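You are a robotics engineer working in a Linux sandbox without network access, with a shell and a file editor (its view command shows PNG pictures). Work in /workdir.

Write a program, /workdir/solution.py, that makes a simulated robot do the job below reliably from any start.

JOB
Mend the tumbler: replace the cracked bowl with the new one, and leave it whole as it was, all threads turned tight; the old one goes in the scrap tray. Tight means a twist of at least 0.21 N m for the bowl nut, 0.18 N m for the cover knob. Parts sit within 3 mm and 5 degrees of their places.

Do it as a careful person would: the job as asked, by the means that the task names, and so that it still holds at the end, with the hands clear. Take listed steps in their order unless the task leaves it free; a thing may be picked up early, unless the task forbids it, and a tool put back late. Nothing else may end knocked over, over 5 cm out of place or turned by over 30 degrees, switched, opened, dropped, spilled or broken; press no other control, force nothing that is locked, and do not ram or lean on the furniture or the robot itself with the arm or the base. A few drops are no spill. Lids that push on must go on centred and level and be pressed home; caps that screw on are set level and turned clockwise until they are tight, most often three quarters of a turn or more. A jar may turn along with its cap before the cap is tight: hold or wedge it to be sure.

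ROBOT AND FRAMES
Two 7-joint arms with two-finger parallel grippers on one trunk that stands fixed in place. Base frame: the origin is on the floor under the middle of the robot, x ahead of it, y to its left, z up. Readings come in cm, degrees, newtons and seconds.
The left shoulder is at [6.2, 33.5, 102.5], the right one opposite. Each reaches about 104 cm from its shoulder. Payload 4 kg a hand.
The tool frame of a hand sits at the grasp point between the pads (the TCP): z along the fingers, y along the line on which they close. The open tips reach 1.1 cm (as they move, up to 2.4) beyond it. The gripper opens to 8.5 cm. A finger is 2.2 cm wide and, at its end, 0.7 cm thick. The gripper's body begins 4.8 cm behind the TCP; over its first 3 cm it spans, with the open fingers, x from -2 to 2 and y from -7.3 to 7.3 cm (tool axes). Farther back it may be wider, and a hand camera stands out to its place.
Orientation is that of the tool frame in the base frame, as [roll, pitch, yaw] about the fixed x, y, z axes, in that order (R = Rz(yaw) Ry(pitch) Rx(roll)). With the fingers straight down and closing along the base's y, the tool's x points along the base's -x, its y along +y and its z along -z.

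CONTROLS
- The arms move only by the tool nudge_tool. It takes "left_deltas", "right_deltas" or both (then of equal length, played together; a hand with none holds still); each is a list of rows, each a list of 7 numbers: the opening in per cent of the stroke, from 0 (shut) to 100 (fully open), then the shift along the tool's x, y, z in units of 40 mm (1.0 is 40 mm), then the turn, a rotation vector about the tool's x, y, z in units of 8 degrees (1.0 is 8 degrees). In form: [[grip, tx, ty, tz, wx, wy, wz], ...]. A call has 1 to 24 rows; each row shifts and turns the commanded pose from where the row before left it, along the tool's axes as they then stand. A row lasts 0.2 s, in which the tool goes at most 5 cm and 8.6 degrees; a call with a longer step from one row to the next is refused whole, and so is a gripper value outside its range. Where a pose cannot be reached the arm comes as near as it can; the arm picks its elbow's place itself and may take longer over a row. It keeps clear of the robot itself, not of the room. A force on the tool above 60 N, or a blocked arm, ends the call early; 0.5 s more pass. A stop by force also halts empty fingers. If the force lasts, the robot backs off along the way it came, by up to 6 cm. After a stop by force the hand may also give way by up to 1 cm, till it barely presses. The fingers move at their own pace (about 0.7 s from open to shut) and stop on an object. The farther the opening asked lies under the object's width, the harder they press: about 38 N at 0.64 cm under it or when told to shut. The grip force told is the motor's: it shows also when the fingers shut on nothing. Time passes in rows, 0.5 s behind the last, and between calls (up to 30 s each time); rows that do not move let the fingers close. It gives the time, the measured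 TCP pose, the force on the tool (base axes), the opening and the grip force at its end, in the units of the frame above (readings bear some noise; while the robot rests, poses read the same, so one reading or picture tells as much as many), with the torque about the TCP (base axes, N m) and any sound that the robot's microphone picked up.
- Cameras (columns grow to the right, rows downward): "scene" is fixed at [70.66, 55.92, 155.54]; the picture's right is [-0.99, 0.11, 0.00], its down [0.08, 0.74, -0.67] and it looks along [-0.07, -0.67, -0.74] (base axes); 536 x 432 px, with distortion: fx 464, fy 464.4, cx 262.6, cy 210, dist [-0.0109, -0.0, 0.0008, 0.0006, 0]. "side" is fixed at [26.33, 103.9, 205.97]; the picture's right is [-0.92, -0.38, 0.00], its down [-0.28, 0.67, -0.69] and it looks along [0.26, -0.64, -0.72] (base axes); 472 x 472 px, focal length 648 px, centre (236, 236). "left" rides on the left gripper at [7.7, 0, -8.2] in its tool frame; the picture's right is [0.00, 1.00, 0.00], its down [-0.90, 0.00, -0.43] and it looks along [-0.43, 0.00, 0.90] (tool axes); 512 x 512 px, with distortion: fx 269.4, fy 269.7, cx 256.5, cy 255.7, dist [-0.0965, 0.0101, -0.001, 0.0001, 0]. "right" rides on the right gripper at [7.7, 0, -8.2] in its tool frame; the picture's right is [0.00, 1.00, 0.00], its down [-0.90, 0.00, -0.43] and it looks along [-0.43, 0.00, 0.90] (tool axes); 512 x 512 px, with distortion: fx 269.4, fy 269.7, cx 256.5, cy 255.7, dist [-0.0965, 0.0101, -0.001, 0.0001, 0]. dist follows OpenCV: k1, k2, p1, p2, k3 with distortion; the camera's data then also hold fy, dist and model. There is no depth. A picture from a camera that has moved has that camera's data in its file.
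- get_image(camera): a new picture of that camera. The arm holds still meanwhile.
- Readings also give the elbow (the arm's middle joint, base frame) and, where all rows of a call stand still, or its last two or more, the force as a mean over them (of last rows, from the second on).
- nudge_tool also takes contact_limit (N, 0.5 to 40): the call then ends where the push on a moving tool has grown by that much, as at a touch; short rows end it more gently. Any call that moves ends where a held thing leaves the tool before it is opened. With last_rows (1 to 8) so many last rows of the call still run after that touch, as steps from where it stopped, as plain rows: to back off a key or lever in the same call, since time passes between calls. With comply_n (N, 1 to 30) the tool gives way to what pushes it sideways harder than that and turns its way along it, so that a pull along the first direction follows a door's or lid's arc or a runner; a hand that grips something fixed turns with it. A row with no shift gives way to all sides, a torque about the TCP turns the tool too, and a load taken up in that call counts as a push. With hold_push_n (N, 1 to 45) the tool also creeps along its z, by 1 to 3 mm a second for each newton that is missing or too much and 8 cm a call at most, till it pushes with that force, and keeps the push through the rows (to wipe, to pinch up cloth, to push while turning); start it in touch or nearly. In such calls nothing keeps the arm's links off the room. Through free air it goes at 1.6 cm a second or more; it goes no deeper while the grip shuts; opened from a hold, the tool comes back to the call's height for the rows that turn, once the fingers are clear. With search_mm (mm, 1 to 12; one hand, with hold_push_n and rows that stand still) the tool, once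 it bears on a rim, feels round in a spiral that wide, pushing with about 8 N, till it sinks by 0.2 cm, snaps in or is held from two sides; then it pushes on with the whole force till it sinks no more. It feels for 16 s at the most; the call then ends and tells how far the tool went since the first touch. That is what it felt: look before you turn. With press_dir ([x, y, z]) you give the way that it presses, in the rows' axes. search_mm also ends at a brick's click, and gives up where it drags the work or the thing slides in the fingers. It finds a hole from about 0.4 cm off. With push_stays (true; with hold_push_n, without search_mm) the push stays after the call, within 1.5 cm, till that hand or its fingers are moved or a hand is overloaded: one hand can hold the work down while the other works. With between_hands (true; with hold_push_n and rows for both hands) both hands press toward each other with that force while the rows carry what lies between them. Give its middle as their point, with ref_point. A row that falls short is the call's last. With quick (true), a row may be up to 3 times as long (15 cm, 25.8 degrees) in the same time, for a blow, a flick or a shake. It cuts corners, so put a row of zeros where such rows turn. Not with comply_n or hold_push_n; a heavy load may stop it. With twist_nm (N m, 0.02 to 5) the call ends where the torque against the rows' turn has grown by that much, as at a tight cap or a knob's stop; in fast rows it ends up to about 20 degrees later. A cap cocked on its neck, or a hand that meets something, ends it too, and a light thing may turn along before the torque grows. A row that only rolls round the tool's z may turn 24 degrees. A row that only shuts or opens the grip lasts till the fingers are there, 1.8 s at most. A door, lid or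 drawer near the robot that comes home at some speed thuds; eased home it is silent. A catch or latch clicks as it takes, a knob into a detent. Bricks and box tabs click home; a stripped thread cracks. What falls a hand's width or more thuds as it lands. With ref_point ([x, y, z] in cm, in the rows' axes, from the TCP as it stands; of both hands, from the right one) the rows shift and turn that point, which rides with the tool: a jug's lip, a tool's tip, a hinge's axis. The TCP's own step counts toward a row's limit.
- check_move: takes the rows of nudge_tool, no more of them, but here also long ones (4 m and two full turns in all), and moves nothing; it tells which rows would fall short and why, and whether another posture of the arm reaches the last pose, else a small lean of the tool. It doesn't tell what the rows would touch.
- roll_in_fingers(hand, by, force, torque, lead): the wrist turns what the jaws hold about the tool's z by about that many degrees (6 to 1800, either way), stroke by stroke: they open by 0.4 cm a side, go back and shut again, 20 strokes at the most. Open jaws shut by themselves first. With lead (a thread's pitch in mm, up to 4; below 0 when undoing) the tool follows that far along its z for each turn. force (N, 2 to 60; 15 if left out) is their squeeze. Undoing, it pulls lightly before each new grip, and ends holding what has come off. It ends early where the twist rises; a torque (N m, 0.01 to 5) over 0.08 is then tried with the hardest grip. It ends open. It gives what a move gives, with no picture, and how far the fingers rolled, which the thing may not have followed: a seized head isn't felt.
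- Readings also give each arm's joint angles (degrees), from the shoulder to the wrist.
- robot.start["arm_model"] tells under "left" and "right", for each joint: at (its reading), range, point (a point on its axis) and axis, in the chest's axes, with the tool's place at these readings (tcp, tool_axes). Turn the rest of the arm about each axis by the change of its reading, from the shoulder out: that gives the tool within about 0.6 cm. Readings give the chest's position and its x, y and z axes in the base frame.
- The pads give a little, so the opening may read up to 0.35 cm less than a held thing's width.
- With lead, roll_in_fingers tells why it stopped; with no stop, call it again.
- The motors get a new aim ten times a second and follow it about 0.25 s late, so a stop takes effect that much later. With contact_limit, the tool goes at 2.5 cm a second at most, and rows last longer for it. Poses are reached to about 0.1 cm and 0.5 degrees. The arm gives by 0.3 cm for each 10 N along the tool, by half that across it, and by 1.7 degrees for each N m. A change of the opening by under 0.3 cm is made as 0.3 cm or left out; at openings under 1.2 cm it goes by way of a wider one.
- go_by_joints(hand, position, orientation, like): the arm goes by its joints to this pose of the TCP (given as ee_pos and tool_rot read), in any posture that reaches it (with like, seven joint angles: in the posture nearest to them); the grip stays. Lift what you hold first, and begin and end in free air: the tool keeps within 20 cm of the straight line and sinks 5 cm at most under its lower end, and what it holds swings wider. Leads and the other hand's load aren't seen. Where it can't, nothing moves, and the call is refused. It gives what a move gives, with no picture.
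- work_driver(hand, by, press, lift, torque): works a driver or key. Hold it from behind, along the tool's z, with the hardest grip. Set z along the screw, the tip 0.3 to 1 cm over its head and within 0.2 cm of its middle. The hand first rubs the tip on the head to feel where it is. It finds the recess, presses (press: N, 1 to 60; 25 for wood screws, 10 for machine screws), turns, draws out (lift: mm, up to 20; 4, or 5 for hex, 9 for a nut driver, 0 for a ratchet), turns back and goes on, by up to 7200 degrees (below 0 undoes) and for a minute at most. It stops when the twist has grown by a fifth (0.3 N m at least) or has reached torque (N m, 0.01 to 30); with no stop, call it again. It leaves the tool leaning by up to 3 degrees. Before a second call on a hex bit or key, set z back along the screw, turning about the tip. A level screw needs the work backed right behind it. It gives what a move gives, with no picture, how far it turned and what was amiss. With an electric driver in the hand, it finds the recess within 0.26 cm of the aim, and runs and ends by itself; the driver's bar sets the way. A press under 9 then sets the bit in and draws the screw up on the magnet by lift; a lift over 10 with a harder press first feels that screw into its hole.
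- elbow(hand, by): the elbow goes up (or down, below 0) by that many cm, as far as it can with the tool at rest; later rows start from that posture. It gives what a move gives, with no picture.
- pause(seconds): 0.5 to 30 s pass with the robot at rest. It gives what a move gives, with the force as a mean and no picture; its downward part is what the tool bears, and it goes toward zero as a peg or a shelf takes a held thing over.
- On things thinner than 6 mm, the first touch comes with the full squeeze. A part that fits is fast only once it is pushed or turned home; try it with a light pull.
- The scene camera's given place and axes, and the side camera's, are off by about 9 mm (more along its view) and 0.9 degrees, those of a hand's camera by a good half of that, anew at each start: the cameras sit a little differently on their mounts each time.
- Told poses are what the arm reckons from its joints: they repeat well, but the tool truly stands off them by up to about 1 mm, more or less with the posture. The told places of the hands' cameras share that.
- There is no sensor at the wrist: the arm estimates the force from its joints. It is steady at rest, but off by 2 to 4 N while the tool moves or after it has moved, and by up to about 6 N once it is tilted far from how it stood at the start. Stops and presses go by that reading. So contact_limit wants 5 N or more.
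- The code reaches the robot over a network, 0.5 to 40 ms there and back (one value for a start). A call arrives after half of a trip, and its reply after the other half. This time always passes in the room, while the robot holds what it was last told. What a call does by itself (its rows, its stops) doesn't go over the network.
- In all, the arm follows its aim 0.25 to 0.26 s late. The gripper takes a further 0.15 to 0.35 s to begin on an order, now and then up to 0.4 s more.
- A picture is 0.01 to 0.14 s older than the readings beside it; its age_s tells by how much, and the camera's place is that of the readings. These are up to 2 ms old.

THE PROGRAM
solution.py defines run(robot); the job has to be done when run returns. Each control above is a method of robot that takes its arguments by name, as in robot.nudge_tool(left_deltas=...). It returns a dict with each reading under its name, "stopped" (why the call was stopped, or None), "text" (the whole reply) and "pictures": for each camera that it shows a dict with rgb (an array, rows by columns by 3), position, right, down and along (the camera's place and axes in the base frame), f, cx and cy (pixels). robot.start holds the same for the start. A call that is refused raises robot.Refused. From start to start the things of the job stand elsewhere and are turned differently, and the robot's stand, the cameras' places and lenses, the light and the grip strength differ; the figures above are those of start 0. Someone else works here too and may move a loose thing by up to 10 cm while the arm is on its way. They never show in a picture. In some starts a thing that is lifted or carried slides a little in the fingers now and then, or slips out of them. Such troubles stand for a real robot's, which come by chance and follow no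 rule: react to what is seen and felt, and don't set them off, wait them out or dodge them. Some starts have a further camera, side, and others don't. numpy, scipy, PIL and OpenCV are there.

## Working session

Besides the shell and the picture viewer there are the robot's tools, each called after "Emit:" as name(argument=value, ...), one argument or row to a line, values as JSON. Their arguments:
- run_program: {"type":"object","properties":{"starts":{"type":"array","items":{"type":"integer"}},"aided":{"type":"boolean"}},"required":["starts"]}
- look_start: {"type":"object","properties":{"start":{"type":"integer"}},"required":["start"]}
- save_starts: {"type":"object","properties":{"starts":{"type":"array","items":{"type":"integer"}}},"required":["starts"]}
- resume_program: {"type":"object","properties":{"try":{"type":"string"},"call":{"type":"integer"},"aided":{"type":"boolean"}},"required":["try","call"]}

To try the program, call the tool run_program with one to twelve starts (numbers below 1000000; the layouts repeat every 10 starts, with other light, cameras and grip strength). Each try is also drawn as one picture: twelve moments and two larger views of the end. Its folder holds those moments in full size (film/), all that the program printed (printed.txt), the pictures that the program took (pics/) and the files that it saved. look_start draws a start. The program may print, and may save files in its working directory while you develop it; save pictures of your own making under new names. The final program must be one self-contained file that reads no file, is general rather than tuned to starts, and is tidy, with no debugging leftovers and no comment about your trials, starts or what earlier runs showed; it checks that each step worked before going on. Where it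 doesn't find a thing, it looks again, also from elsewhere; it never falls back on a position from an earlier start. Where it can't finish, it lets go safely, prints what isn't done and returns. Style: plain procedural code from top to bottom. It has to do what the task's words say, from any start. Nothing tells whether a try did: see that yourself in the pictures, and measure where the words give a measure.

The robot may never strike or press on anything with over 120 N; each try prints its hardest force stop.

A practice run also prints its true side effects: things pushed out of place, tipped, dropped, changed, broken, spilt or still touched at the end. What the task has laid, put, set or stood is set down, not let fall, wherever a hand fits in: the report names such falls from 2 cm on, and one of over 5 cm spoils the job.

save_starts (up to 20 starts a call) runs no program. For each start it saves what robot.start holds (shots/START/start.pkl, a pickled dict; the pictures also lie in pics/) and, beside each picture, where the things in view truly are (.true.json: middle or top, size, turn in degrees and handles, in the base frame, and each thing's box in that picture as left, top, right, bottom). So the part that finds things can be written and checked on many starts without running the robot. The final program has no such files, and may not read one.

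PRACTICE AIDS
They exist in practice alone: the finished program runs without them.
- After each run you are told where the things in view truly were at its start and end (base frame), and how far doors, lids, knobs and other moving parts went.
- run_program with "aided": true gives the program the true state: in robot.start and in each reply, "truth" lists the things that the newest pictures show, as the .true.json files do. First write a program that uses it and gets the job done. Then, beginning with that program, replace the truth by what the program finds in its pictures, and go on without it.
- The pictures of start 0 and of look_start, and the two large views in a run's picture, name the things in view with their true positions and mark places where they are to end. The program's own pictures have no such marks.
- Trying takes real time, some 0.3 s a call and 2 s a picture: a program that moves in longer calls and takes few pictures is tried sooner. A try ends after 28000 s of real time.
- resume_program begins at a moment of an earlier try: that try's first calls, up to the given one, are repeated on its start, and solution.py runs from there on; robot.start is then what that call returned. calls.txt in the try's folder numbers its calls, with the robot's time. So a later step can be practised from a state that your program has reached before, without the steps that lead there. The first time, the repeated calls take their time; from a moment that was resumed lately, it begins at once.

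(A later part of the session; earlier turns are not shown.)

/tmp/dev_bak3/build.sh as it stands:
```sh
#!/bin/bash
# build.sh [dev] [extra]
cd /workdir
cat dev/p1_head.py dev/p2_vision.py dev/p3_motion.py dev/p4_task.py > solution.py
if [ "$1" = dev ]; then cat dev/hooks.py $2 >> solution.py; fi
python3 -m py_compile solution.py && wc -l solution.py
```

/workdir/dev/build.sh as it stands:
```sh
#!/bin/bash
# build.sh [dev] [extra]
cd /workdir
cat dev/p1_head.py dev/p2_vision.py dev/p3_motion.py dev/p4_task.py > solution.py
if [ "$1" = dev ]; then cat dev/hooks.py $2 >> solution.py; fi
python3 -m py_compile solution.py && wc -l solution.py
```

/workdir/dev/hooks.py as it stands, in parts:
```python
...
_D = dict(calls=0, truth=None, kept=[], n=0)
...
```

View /workdir/v/a.png

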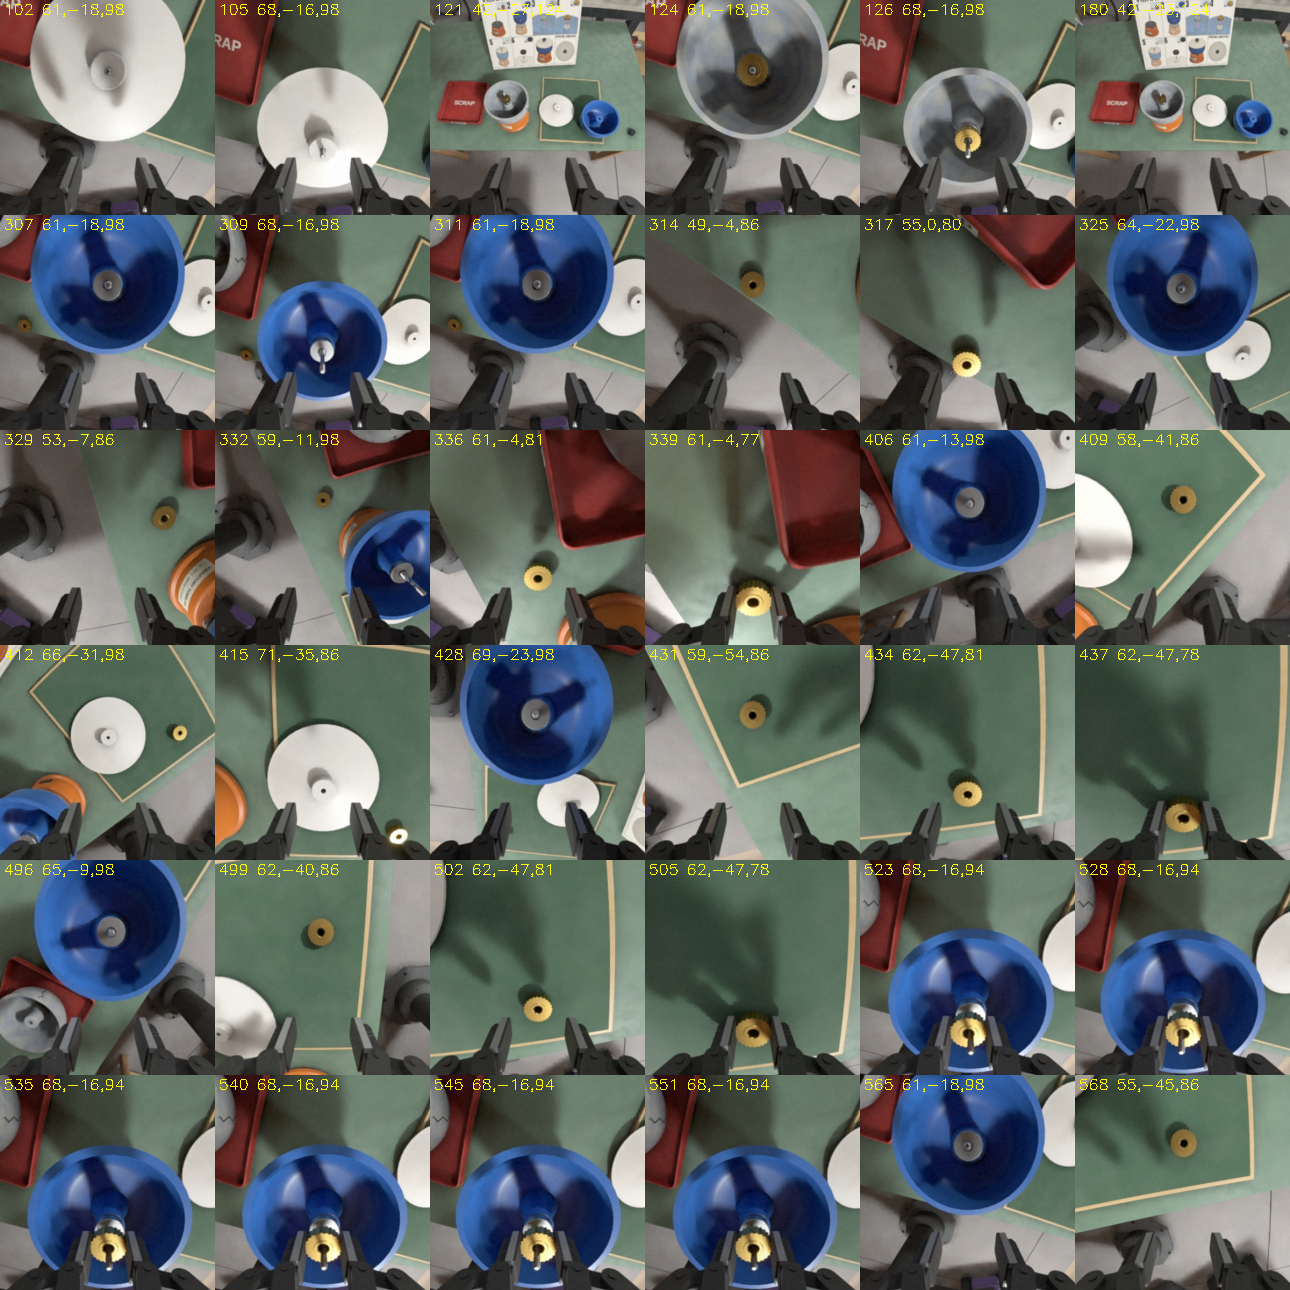

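```bash
cd /workdir && cat > dev/x_cap.py <<'EOF'
_D['cap'] = 1500
EOF
dev/build.sh dev dev/x_cap.py
```

```text
1394 solution.py
```

Emit:
run_program(
  starts=[799209,51221,6518,744754],
  aided=true,
)

```text
start 799209: the program ran to its end; ended at 913 s after 458 calls; force stops 0; side effects: none; picture: runs/029_start799209/film.png
truly, at the start (base frame, cm): vibratory tumbler base middle [67.9, -15.7, 84.3], turned -123.0 degrees; new bowl middle [65.0, -52.0, 78.4], turned -141.0 degrees; tumbler cover middle [67.9, -15.7, 91.7], turned -123.0 degrees; cover knob middle [67.9, -15.7, 94.4], turned -123.0 degrees; cracked bowl middle [67.9, -15.7, 87.0], turned -123.0 degrees; scrap tray top [75.4, 8.4, 74.4], turned -94.0 degrees
truly, at the end (base frame, cm): vibratory tumbler base middle [67.9, -15.7, 84.3], turned -123.0 degrees; new bowl middle [68.0, -15.7, 87.0], turned -107.0 degrees; spacer washer middle [67.9, -15.7, 89.5], turned -122.0 degrees; tumbler cover middle [68.0, -15.7, 91.7], turned -127.0 degrees; bowl nut middle [67.9, -15.7, 90.7], turned -68.0 degrees; cover knob middle [67.9, -15.7, 94.4], turned -98.0 degrees; cracked bowl middle [75.4, 8.6, 77.9], turned -107.0 degrees; scrap tray top [75.4, 8.4, 74.4], turned -94.0 degrees; tumbler parts board middle [72.5, -42.1, 74.4], turned -93.0 degrees
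[698 s] The nut is tight: 0.32 N m.
[887 s] The knob is tight: 0.48 N m.
[907 s] The tumbler is mended and the cracked bowl is in the tray.

start 51221: the program ran to its end; ended at 953 s after 490 calls; force stops 0; side effects: none; picture: runs/029_start51221/film.png
truly, at the start (base frame, cm): vibratory tumbler base middle [70.2, -12.1, 84.3], turned -34.0 degrees; new bowl middle [58.8, -52.4, 78.4], turned 60.0 degrees; tumbler cover middle [70.2, -12.1, 91.7], turned -34.0 degrees; cover knob middle [70.2, -12.1, 94.4], turned -34.0 degrees; cracked bowl middle [70.2, -12.1, 87.0], turned -34.0 degrees; scrap tray top [70.6, 15.6, 74.4], turned -86.0 degrees; tumbler parts board middle [68.2, -42.8, 74.4], turned -88.0 degrees
truly, at the end (base frame, cm): vibratory tumbler base middle [70.2, -12.1, 84.3], turned -34.0 degrees; new bowl middle [70.3, -12.1, 87.0], turned 98.0 degrees; spacer washer middle [70.1, -12.1, 89.5], turned -34.0 degrees; tumbler cover middle [70.3, -12.1, 91.7], turned -34.0 degrees; bowl nut middle [70.2, -12.1, 90.7], turned 24.0 degrees; cover knob middle [70.2, -12.1, 94.4], turned -6.0 degrees; cracked bowl middle [70.8, 15.6, 77.9], turned -15.0 degrees; scrap tray top [70.6, 15.6, 74.4], turned -86.0 degrees; tumbler parts board middle [68.2, -42.8, 74.4], turned -88.0 degrees
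[715 s] The nut is tight: 0.28 N m.
[924 s] The knob is tight: 0.39 N m.
[947 s] The tumbler is mended and the cracked bowl is in the tray.

start 6518: the program ran to its end; ended at 1211 s after 601 calls; force stops 0; side effects: none; picture: runs/029_start6518/film.png
truly, at the start (base frame, cm): vibratory tumbler base middle [69.5, -13.2, 84.3], turned -88.0 degrees; new bowl middle [74.2, -36.9, 78.4], turned 132.0 degrees; tumbler cover middle [69.5, -13.2, 91.7], turned -88.0 degrees; cover knob middle [69.5, -13.2, 94.4], turned -88.0 degrees; cracked bowl middle [69.5, -13.2, 87.0], turned -88.0 degrees; scrap tray top [71.5, 10.7, 74.4], turned -83.0 degrees
truly, at the end (base frame, cm): vibratory tumbler base middle [69.5, -13.2, 84.3], turned -88.0 degrees; new bowl middle [69.5, -13.3, 87.0], turned 152.0 degrees; spacer washer middle [69.4, -13.3, 89.5], turned -88.0 degrees; tumbler cover middle [69.5, -13.2, 91.7], turned -86.0 degrees; bowl nut middle [69.5, -13.2, 90.7], turned -31.0 degrees; cover knob middle [69.5, -13.2, 94.4], turned -101.0 degrees; cracked bowl middle [71.7, 11.1, 77.9], turned -69.0 degrees; scrap tray top [71.5, 10.7, 74.4], turned -83.0 degrees; tumbler parts board middle [72.9, -45.5, 74.4], turned -91.0 degrees
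[347 s] Setback: the nut slipped out of the fingers.
[721 s] The nut is tight: 0.27 N m.
[782 s] Setback: the knob slipped out of the fingers.
[818 s] Setback: the knob slipped out of the fingers.
[967 s] Setback: the arm fell short of its aim.
[1184 s] The knob is tight: 0.37 N m.
[1206 s] The tumbler is mended and the cracked bowl is in the tray.

start 744754: the program ran to its end; ended at 879 s after 429 calls; force stops 0; side effects: none; picture: runs/029_start744754/film.png
truly, at the start (base frame, cm): vibratory tumbler base middle [62.0, -6.6, 84.3], turned -57.0 degrees; new bowl middle [58.9, -31.7, 78.4], turned -91.0 degrees; tumbler cover middle [62.0, -6.6, 91.7], turned -57.0 degrees; cover knob middle [62.0, -6.6, 94.4], turned -57.0 degrees; cracked bowl middle [62.0, -6.6, 87.0], turned -57.0 degrees; scrap tray top [63.6, 16.8, 74.4], turned -98.0 degrees
truly, at the end (base frame, cm): vibratory tumbler base middle [62.0, -6.6, 84.3], turned -57.0 degrees; new bowl middle [62.0, -6.5, 87.0], turned -68.0 degrees; spacer washer middle [62.1, -6.6, 89.5], turned -56.0 degrees; tumbler cover middle [62.0, -6.5, 91.7], turned -57.0 degrees; bowl nut middle [62.0, -6.6, 90.7], turned -10.0 degrees; cover knob middle [62.0, -6.6, 94.4], turned -43.0 degrees; cracked bowl middle [63.9, 16.9, 77.9], turned -42.0 degrees; scrap tray top [63.6, 16.8, 74.4], turned -98.0 degrees; tumbler parts board middle [69.7, -38.5, 74.4], turned -89.0 degrees
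[667 s] The nut is tight: 0.40 N m.
[853 s] The knob is tight: 0.55 N m.
[873 s] The tumbler is mended and the cracked bowl is in the tray.
```

```bash
cd /workdir && cp dev/clean_025.py solution.py && for s in 799209 51221 6518 744754; do echo "== $s"; grep "^##" runs/029_start$s/log.txt | cut -c1-90; done
```

```text
== 799209
## [337] The nut is tight: 0.32 N m.
## [441] The knob is tight: 0.48 N m.
## [456] The tumbler is mended and the cracked bowl is in the tray.
== 51221
## [349] The nut is tight: 0.28 N m.
## [473] The knob is tight: 0.39 N m.
## [488] The tumbler is mended and the cracked bowl is in the tray.
== 6518
## [137] Setback: the nut slipped out of the fingers.
## [339] The nut is tight: 0.27 N m.
## [382] Setback: the knob slipped out of the fingers.
## [404] Setback: the knob slipped out of the fingers.
## [485] Setback: the arm fell short of its aim.
## [584] The knob is tight: 0.37 N m.
## [599] The tumbler is mended and the cracked bowl is in the tray.
== 744754
## [310] The nut is tight: 0.40 N m.
## [412] The knob is tight: 0.55 N m.
## [427] The tumbler is mended and the cracked bowl is in the tray.
```

```bash
cd /workdir && cmp solution.py dev/clean_025.py && echo same && wc -l solution.py && ls -d 028_* tries/028_* runs/028_* 2>/dev/null; cat dev/t20.py; grep -n "open(\|truth\|pickle\|np.load\|imread\|imwrite" solution.py
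```

```text
same
1289 solution.py
runs/028_start700310
runs/028_start711421
runs/028_start722532
runs/028_start733643
runs/028_start744754
runs/028_start755865
runs/028_start766976
runs/028_start777087
runs/028_start788198
runs/028_start799209
runs/028_start810316
runs/028_start821425
"""Contact sheet of a clean run: washer on the rod, nut on the rod, last film frame."""
import sys, glob, json, os
import numpy as np, cv2
runs = sys.argv[2:]
rows = []
for run in runs:
    d = 'runs/' + run
    pics = []
    for f in sorted(glob.glob(d + '/pics/*_right.json')):
        j = json.load(open(f)); im = cv2.imread(f[:-4] + 'png')
        pics.append((int(os.path.basename(f).split('_')[0]), j, im))
    # views that look straight down on the rod with the blue bowl on it
    picks = []
    for n, j, im in pics:
        p = np.array(j['position']); a = np.array(j['along'])
        if p[2] < 100 or p[2] > 112: continue
        R = np.column_stack([j['right'], j['down'], j['along']])
        q = (np.array([0, 0, -1.0])) @ R
        u, v = int(j['cx'] + j['f'] * q[0] / q[2]), int(j['cy'] + j['f'] * q[1] / q[2])
        if not (60 < u < 452 and 60 < v < 452): continue
        c = im[v - 60:v + 60, u - 60:u + 60]
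        blue = np.mean(c[..., 0].astype(int) > 1.5 * c[..., 2].astype(int) + 10)
        if blue > 0.4: picks.append((n, cv2.resize(c, (160, 160), interpolation=cv2.INTER_CUBIC)))
    picks = picks[-5:]
    cells = []
    for n, c in picks:
        c = c.copy(); cv2.putText(c, str(n), (2, 12), 0, 0.45, (0, 255, 255), 1); cells.append(c)
    while len(cells) < 5: cells.insert(0, np.zeros((160, 160, 3), np.uint8))
    end = cv2.imread(sorted(glob.glob(d + '/film/*.png'))[-1])
    end = cv2.resize(end, (int(end.shape[1] * 160 / end.shape[0]), 160), interpolation=cv2.INTER_AREA)
    end = np.pad(end, ((0, 0), (0, max(0, 220 - end.shape[1])), (0, 0)))[:, :220].copy()
    cv2.putText(end, run, (2, 12), 0, 0.45, (0, 255, 255), 1)
    rows.append(np.hstack(cells + [end]))
cv2.imwrite(sys.argv[1], np.vstack(rows))
```

```bash
cd /workdir && ls && sed -n 1,330p solution.py
```

```text
__pycache__
dev
pics
runs
shots
solution.py
start0
v
"""Mend the tumbler with the right hand: strip it, swap the bowl, and build it up again.

Lengths are in cm and angles in degrees. The place of a part is the middle of its underside.
"""
from itertools import chain
from types import SimpleNamespace

import cv2
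import numpy as np
from scipy.optimize import least_squares
from scipy.spatial.transform import Rotation

UP = np.array([0.0, 0.0, 1.0])

# The arm: its wrist must stay between ARM_FOLDED and ARM_SPAN from the shoulder.
SHOULDER = np.array([6.2, -33.5, 102.5])
ARM_FOLDED, ARM_SPAN = 27.5, 72.5
HAND_LENGTH = 31.0
FINGERTIP = 2.3
OPEN, AJAR, SHUT = 55, 45, 20
EXACTLY = 0.13
# Balls that enclose the open hand, its camera and the camera's sight of the fingertips:
# x, y, z in the tool frame, and radius.
FINGER_BALLS = np.array([[0, 2.7, 1.2, 1.1], [0, 3.1, -0.7, 1.2], [0, 4.2, -2.7, 1.5], [0, 4.7, -5, 1.8],
                         [0, 5.3, -7.4, 1.8], [0, 2, -4, 2.1]])
HAND_BALLS = np.vstack([FINGER_BALLS, FINGER_BALLS * [1, -1, 1, 1],
                        [[0, 0, -7, 2.6], [0, 0, -10.5, 4.2], [0, 0, -14.5, 4.5], [0, 0, -19, 5.5], [0, 0, -27, 5.5],
                         [-4, 0, -10, 2.5], [6, 2.5, -14, 3], [6, -2.5, -14, 3], [8.5, 0, -8.5, 2.8],
                         [3.8, 0, -4.2, 1.3], [1.9, 0, -1.6, 1.2]]])
# The tilts of the hand that takes a part to tip it over, that lays it down tipped, and that reaches into a bowl.
TIP_FROM, TIP_TO, BOWL_TILT = -12, 65, 18

# Where the right hand stands to see the whole bench and where it rests (point, tilt, joint angles),
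# and where the left one waits and watches the tray (point, orientation).
SURVEY = np.array([42.0, -27.0, 124.0]), 40, [10, -20, 0, 99, 0, 60, 0]
REST = np.array([60.0, -27.0, 112.0]), 20, [7, 20, 0, 80, 0, 60, 0]
WATCH = np.array([38.0, 36.0, 114.0]), [180, 32, 145]

# The bench and the tumbler. Heights other than the table's own count from the table.
TABLE_HEIGHT = 74.0
BOARD_TOP = 0.9
TRAY_SIDE, TRAY_FLOOR, TRAY_TOP = 21.0, 0.4, 2.6
BASE_RADIUS, ROD_TOP = 7.0, 20.6
CARD_BEHIND = 19.0
THREAD_LENGTH = 0.48
THREAD_PITCH = 0.075
STROKE = 300.0

# rings: circles to look for (radius, height on the camera's side, height on the far side);
# seat: height of its place on the tumbler; grip: height of the pads on it; tilt: lean of the
# hand that takes it; headroom: how high it is carried over the rod; twist: the least twist at
# which it is tight, in N m.
BOWL = dict(rings=[(7.8, 7.0, 7.0), (7.1, 7.0, 7.0), (1.55, 5.65, 5.65), (0.45, 5.65, 5.65)],
            height=7.0, seat=9.5, grip=4.5, tilt=25, headroom=2.2)
SMALL = dict(grip=1.15, tilt=0, headroom=1.1)
PARTS = {
    'base': dict(rings=[(5.6, 9.5, 9.5)], seat=0.0, colour='grey'),
    'old bowl': dict(BOWL, colour='grey'),
    'new bowl': dict(BOWL, colour='blue'),
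    'washer': dict(SMALL, rings=[(1.48, 0.9, 0.9), (0.52, 0.9, 0.9)], height=0.9, seat=15.1, colour='grey'),
    'nut': dict(SMALL, rings=[(1.47, 1.38, 1.38), (0.45, 1.38, 1.38)], height=1.4, seat=16.0, colour='brass',
                twist=0.21),
    'hub of the nut': dict(rings=[(0.45, 1.38, 1.38)]),
    'cover': dict(rings=[(7.8, 0.85, 0.85), (0.33, 3.6, 3.6)], height=3.6, seat=15.9, grip=3.7, tilt=8,
                  headroom=1.1, colour='grey'),
    'knob': dict(SMALL, rings=[(1.48, 0.4, 1.6), (1.48, 1.6, 1.6)], lobes=0.114, height=1.75, seat=19.5,
                 colour='grey', twist=0.18),
}
ASSEMBLY = ['new bowl', 'washer', 'nut', 'cover', 'knob']

# A pose is a place, the lean of the part's axis towards x and y, and the turn of its lobes.
# These say how far a fit may take each of the six from its guess.
AT_KNOWN_HEIGHT = np.array([5, 5, 0.002, 0.0002, 0.0002, 1])
AT_ANY_HEIGHT = np.array([5, 5, 2, 0.0002, 0.0002, 1])
AT_ANY_LEAN = np.array([5, 5, 2, 0.3, 0.3, 1])

# The part of the bench that is mapped.
CELL = 0.2
BENCH = np.stack(np.meshgrid(np.arange(38, 104, CELL), np.arange(-92, 46, CELL), indexing='ij'), -1)

job = SimpleNamespace()


class Setback(Exception):
    """A step went wrong and has to be begun again."""


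def radius(name):
    return PARTS[name]['rings'][0][0]


def is_small(name):
    return radius(name) < 2


def whereabouts():
    """The places of all the parts whose places are known."""
    return {**{name: job.axis + PARTS[name]['seat'] * UP for name in job.stack[1:]}, **job.places}


def bowl_round(place):
    """The name of the bowl that this place lies in, or None."""
    return next((name for name, bowl in whereabouts().items()
                 if 'bowl' in name and 2 < apart(place, bowl) < 6 and abs(place[2] - bowl[2] - 1) < 2.5), None)


def at_height(point, z):
    return np.array([point[0], point[1], z])


def apart(a, b):
    """Level distance between points."""
    return np.linalg.norm(a[..., :2] - b[..., :2], axis=-1)


# ---------------------------------------------------------------- pictures

def view_of(picture):
    return dict(rgb=cv2.GaussianBlur(picture['rgb'].astype(np.float32), (0, 0), 0.7),
                at=np.array(picture['position'], float),
                axes=np.column_stack([picture['right'], picture['down'], picture['along']]),
                focal=np.array([picture['f'], picture.get('fy', picture['f'])]),
                centre=np.array([picture['cx'], picture['cy']]),
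                dist=picture.get('dist', np.zeros(5)))


def mounted(view, mount):
    """The view of the right hand's camera, if that sits on the hand as mount says."""
    tcp, tool, _ = view['hand']
    return dict(view, at=tcp + tool @ mount[:3], axes=tool @ Rotation.from_rotvec(mount[3:]).as_matrix())


def look(camera='right'):
    view = view_of(job.robot.get_image(camera=camera)['pictures'][camera])
    if camera == 'right':
        view = mounted(dict(view, hand=(*tool_pose(), job.reading['right_width'])), job.mount)
    return view


def project(view, points):
    local = (points - view['at']) @ view['axes']
    depth = np.maximum(local[..., 2], 1e-3)
    x, y = local[..., 0] / depth, local[..., 1] / depth
    k1, k2, p1, p2, k3 = view['dist']
    r2 = np.minimum(x * x + y * y, 4.0)
    gain = 1 + r2 * (k1 + r2 * (k2 + r2 * k3))
    bent = np.stack([x * gain + 2 * p1 * x * y + p2 * (r2 + 2 * x * x),
                     y * gain + p1 * (r2 + 2 * y * y) + 2 * p2 * x * y], -1)
    return bent * view['focal'] + view['centre']


def sample(view, pixels):
    """Colours at a table of pixel positions."""
    return cv2.remap(view['rgb'], pixels.astype(np.float32), None, cv2.INTER_LINEAR,
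                     borderMode=cv2.BORDER_REPLICATE)


def in_sight(view, points):
    """Which points lie inside the picture and are not hidden by the camera's own gripper."""
    pixels = project(view, points)
    seen = np.all((pixels > 3) & (pixels < np.array(view['rgb'].shape[1::-1]) - 4), -1)
    if 'hand' in view:
        tcp, tool, width = view['hand']
        eye = (view['at'] - tcp) @ tool
        rays = (points - view['at']) @ tool
        for x, end in ((2.0, -2.0), (1.1, 2.4), (0.0, 2.4), (-1.1, 2.4), (-2.0, -2.0)):
            share = (x - eye[0]) / np.minimum(rays[..., 0], -1e-6)
            out = np.abs(eye[1] + share * rays[..., 1]) - width / 2
            z = eye[2] + share * rays[..., 2]
            finger = (z < end) & (out > -0.1) & (out < 1.2 + 0.9 * (2.4 - z))
            seen &= (share > 1) | ~(finger | (z < -3.2))
    return seen


def colour_map(view, z):
    """Masks by colour of the bench as it would look from above if all of it stood at height z."""
    points = np.dstack([BENCH, np.full(BENCH.shape[:2], z)])
    seen = in_sight(view, points)
    smooth = cv2.GaussianBlur(sample(view, project(view, points)), (0, 0), 0.7)
    red, green, blue = np.moveaxis(np.log(smooth + 12), -1, 0)
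    warmth, greenness = red - blue, green - (red + blue) / 2
    muted = np.abs(warmth - 0.03) < 0.3
    masks = dict(green=muted & (greenness > 0.07), grey=muted & (greenness <= 0.07), blue=warmth < -0.45,
                 red=(red - green > 0.55) & (green - blue < 0.35), brass=(warmth > 0.33) & (red - green < 0.4))
    return dict({colour: mask & seen for colour, mask in masks.items()},
                warmth=warmth, greenness=greenness, picture=smooth, seen=seen)


def mean_within(values, region, weights=1.0):
    """For each point of the bench, the mean of the values in this region round it."""
    return cv2.filter2D(values.astype(np.float32), -1, (weights * region / region.sum()).astype(np.float32),
                        borderType=cv2.BORDER_CONSTANT)


def circles(view, name, lowest, highest):
    """Places between two heights where the picture has circles of the part's size and colour, best first.

    On the map of the lowest height, a part that stands higher only looks larger.
    """
    rim, eye = PARTS[name]['rings'][0][2], view['at']
    plane = lowest + rim
    colours = colour_map(view, plane)
    down, across = np.gradient(colours['picture'], axis=(0, 1))
    edges = np.sum((down + 1j * across) ** 2, -1) / (np.sum(down ** 2 + across ** 2, -1) + 20) * colours['seen']
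    step = CELL / max(radius(name), 3) * 1.3
    scales = np.exp(np.arange(0, max(np.log((eye[2] - plane) / max(eye[2] - highest - rim, 9)), 0) + step / 2, step))
    scores = []
    for scale in scales:
        steps = CELL / scale * np.arange(-int(scale * radius(name) / CELL) - 3, int(scale * radius(name) / CELL) + 4)
        spokes = steps[:, None] + 1j * steps
        rings = np.any([np.abs(np.abs(spokes) - size) < 0.14 for size, _, far in PARTS[name]['rings'] if far == rim], 0)
        radial = np.exp(2j * np.angle(spokes))
        roundness = mean_within(edges.real, rings, radial.real) + mean_within(edges.imag, rings, radial.imag)
        scores.append(roundness * mean_within(colours[PARTS[name]['colour']], np.abs(spokes) < radius(name)))
    score, scale = np.max(scores, 0), scales[np.argmax(scores, 0)]
    found = []
    while len(found) < 6 and score.max() > 0.12:
        cell = np.unravel_index(np.argmax(score), score.shape)
        found.append(eye + (at_height(BENCH[cell], plane) - eye) / scale[cell] - rim * UP)
        score[apart(BENCH, BENCH[cell]) < 2] = 0
    return found


def bars(view, name):
    """Poses of a small part that may lie on its side: short bars of its colour with green all round."""
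    colours = colour_map(view, job.table + 2)
    own = colours[PARTS[name]['colour']]
    steps = CELL * np.arange(-16, 17)
    out = np.hypot(steps[:, None], steps)
    surround = (out > 2.3) & (out < 3.2)
    score = mean_within(own, out < 1.6) - 2 * mean_within(own, surround)
    score *= mean_within(colours['green'], surround) > 0.55
    while score.max() > 0.24:
        cell = np.unravel_index(np.argmax(score), score.shape)
        points = BENCH[own & (apart(BENCH, BENCH[cell]) < 2.1)]
        across = np.linalg.eigh(np.cov(points.T))[1][:, 0]
        yield np.r_[points.mean(0), job.table + BOARD_TOP * (job.board[cell] > -1.5), np.pi / 2 * across, 0]
        score[apart(BENCH, BENCH[cell]) < 3] = 0


def distance_inside(mask):
    return CELL * cv2.distanceTransform(mask.astype(np.uint8), cv2.DIST_L2, 5)


def find_board(colours):
    """For each point of the bench, how far it lies inside the parts board: the greenest large field."""
    plain = colours['green'] & (colours['warmth'] < np.median(colours['warmth'][colours['green']]) + 0.12)
    count, labels = cv2.connectedComponents((distance_inside(plain) > 1.5).astype(np.uint8))
    fields = [labels == label for label in range(1, count) if 150 < CELL ** 2 * np.sum(labels == label) < 900]
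    board = np.zeros(plain.shape, np.uint8)
    if fields:
        field = max(fields, key=lambda mask: colours['greenness'][mask].mean())
        middle, sides, turn = cv2.minAreaRect(cv2.findNonZero(field.astype(np.uint8)))
        corners = cv2.boxPoints((middle, tuple(side + 2 * 2.5 / CELL for side in sides), turn))
        cv2.fillConvexPoly(board, np.round(corners).astype(np.int32), 1)
    return distance_inside(board) - distance_inside(1 - board)


def find_tray(view):
    """The middle of the red tray's floor, or None. What hides a part of the tray counts neither way."""
    masks = colour_map(view, job.table + TRAY_TOP - 0.5)
    steps = CELL * np.arange(-75, 76)
    x, y = np.meshgrid(steps, steps, indexing='ij')
    best, place = 0.2, None
    for turn in np.radians(np.arange(0, 90, 6)):
        out = np.maximum(np.abs(x * np.cos(turn) + y * np.sin(turn)), np.abs(y * np.cos(turn) - x * np.sin(turn)))
        score = mean_within(1.0 * masks['red'] - masks['green'], out < TRAY_SIDE / 2)
        if score.max() > best:
            best = score.max()
            place = at_height(BENCH[np.unravel_index(np.argmax(score), score.shape)], job.table + TRAY_FLOOR)
    return place


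# ---------------------------------------------------------------- fitting a part's circles to a picture

def upright(place):
    return np.r_[place, 0.0, 0.0, 0.0]


def axes_of(pose):
    return Rotation.from_rotvec([-pose[4], pose[3], 0]).as_matrix()


def lean_of(pose):
    return np.degrees(np.hypot(*pose[3:5]))


def ring_points(view, name, pose):
    """Points round each circle of the part as this view shows it."""
    frame = axes_of(pose)
    eye = (view['at'] - pose[:3]) @ frame
    rings = []
    for size, near, far in PARTS[name]['rings']:
        angle = np.linspace(0, 2 * np.pi, int(45 * np.sqrt(size)), endpoint=False)
        spokes = np.column_stack([np.cos(angle), np.sin(angle)])
        length = size + PARTS[name].get('lobes', 0) * np.cos(6 * angle - pose[5])
        height = far + (near - far) * np.clip((spokes @ eye[:2] - size) * 2 + 0.5, 0, 1)
        rings.append(pose[:3] + np.column_stack([spokes * length[:, None], height]) @ frame.T)
    return rings


def outline(view, name, pose):
    """The points of the part's circles, their outward directions in the picture, and which are in sight."""
    rings = ring_points(view, name, pose)
    along = np.vstack([project(view, np.roll(ring, -1, 0)) - project(view, np.roll(ring, 1, 0)) for ring in rings])
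    normals = np.column_stack([-along[:, 1], along[:, 0]]) / (np.linalg.norm(along, axis=1)[:, None] + 1e-9)
    points = np.vstack(rings)
    return points, normals, in_sight(view, points)


def contrast(view, pixels, step):
    return np.linalg.norm(sample(view, pixels + step) - sample(view, pixels - step), axis=-1)


def edge_likeness(view, pixels, normals):
    """Near 1 where the picture has an edge that lies across the normal."""
    across, along = contrast(view, pixels, normals), contrast(view, pixels, normals[:, ::-1] * [1, -1])
    return (across - along) / (across + along + 5)


def support(view, name, pose):
    """How much of the part's outline the picture bears out, from 0 to 1."""
    points, normals, seen = outline(view, name, pose)
    likeness = edge_likeness(view, project(view, points)[None], normals)[0]
    return np.sum(seen & (likeness > 0.3)) / max(seen.sum(), 0.4 * len(seen))


def scan(view, name, pose, span):
    """The pose, shifted by up to span each way, whose outline best meets the edges in the picture."""
    step = 1.2 * np.linalg.norm(view['at'] - pose[:3]) / view['focal'][0]
```

```bash
cd /workdir && python3 dev/t20.py v/a.png 028_start700310 028_start711421 028_start722532 028_start733643 028_start744754 028_start755865 && python3 dev/t20.py v/b.png 028_start766976 028_start777087 028_start788198 028_start799209 028_start810316 028_start821425
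```

```text
(no output)
```

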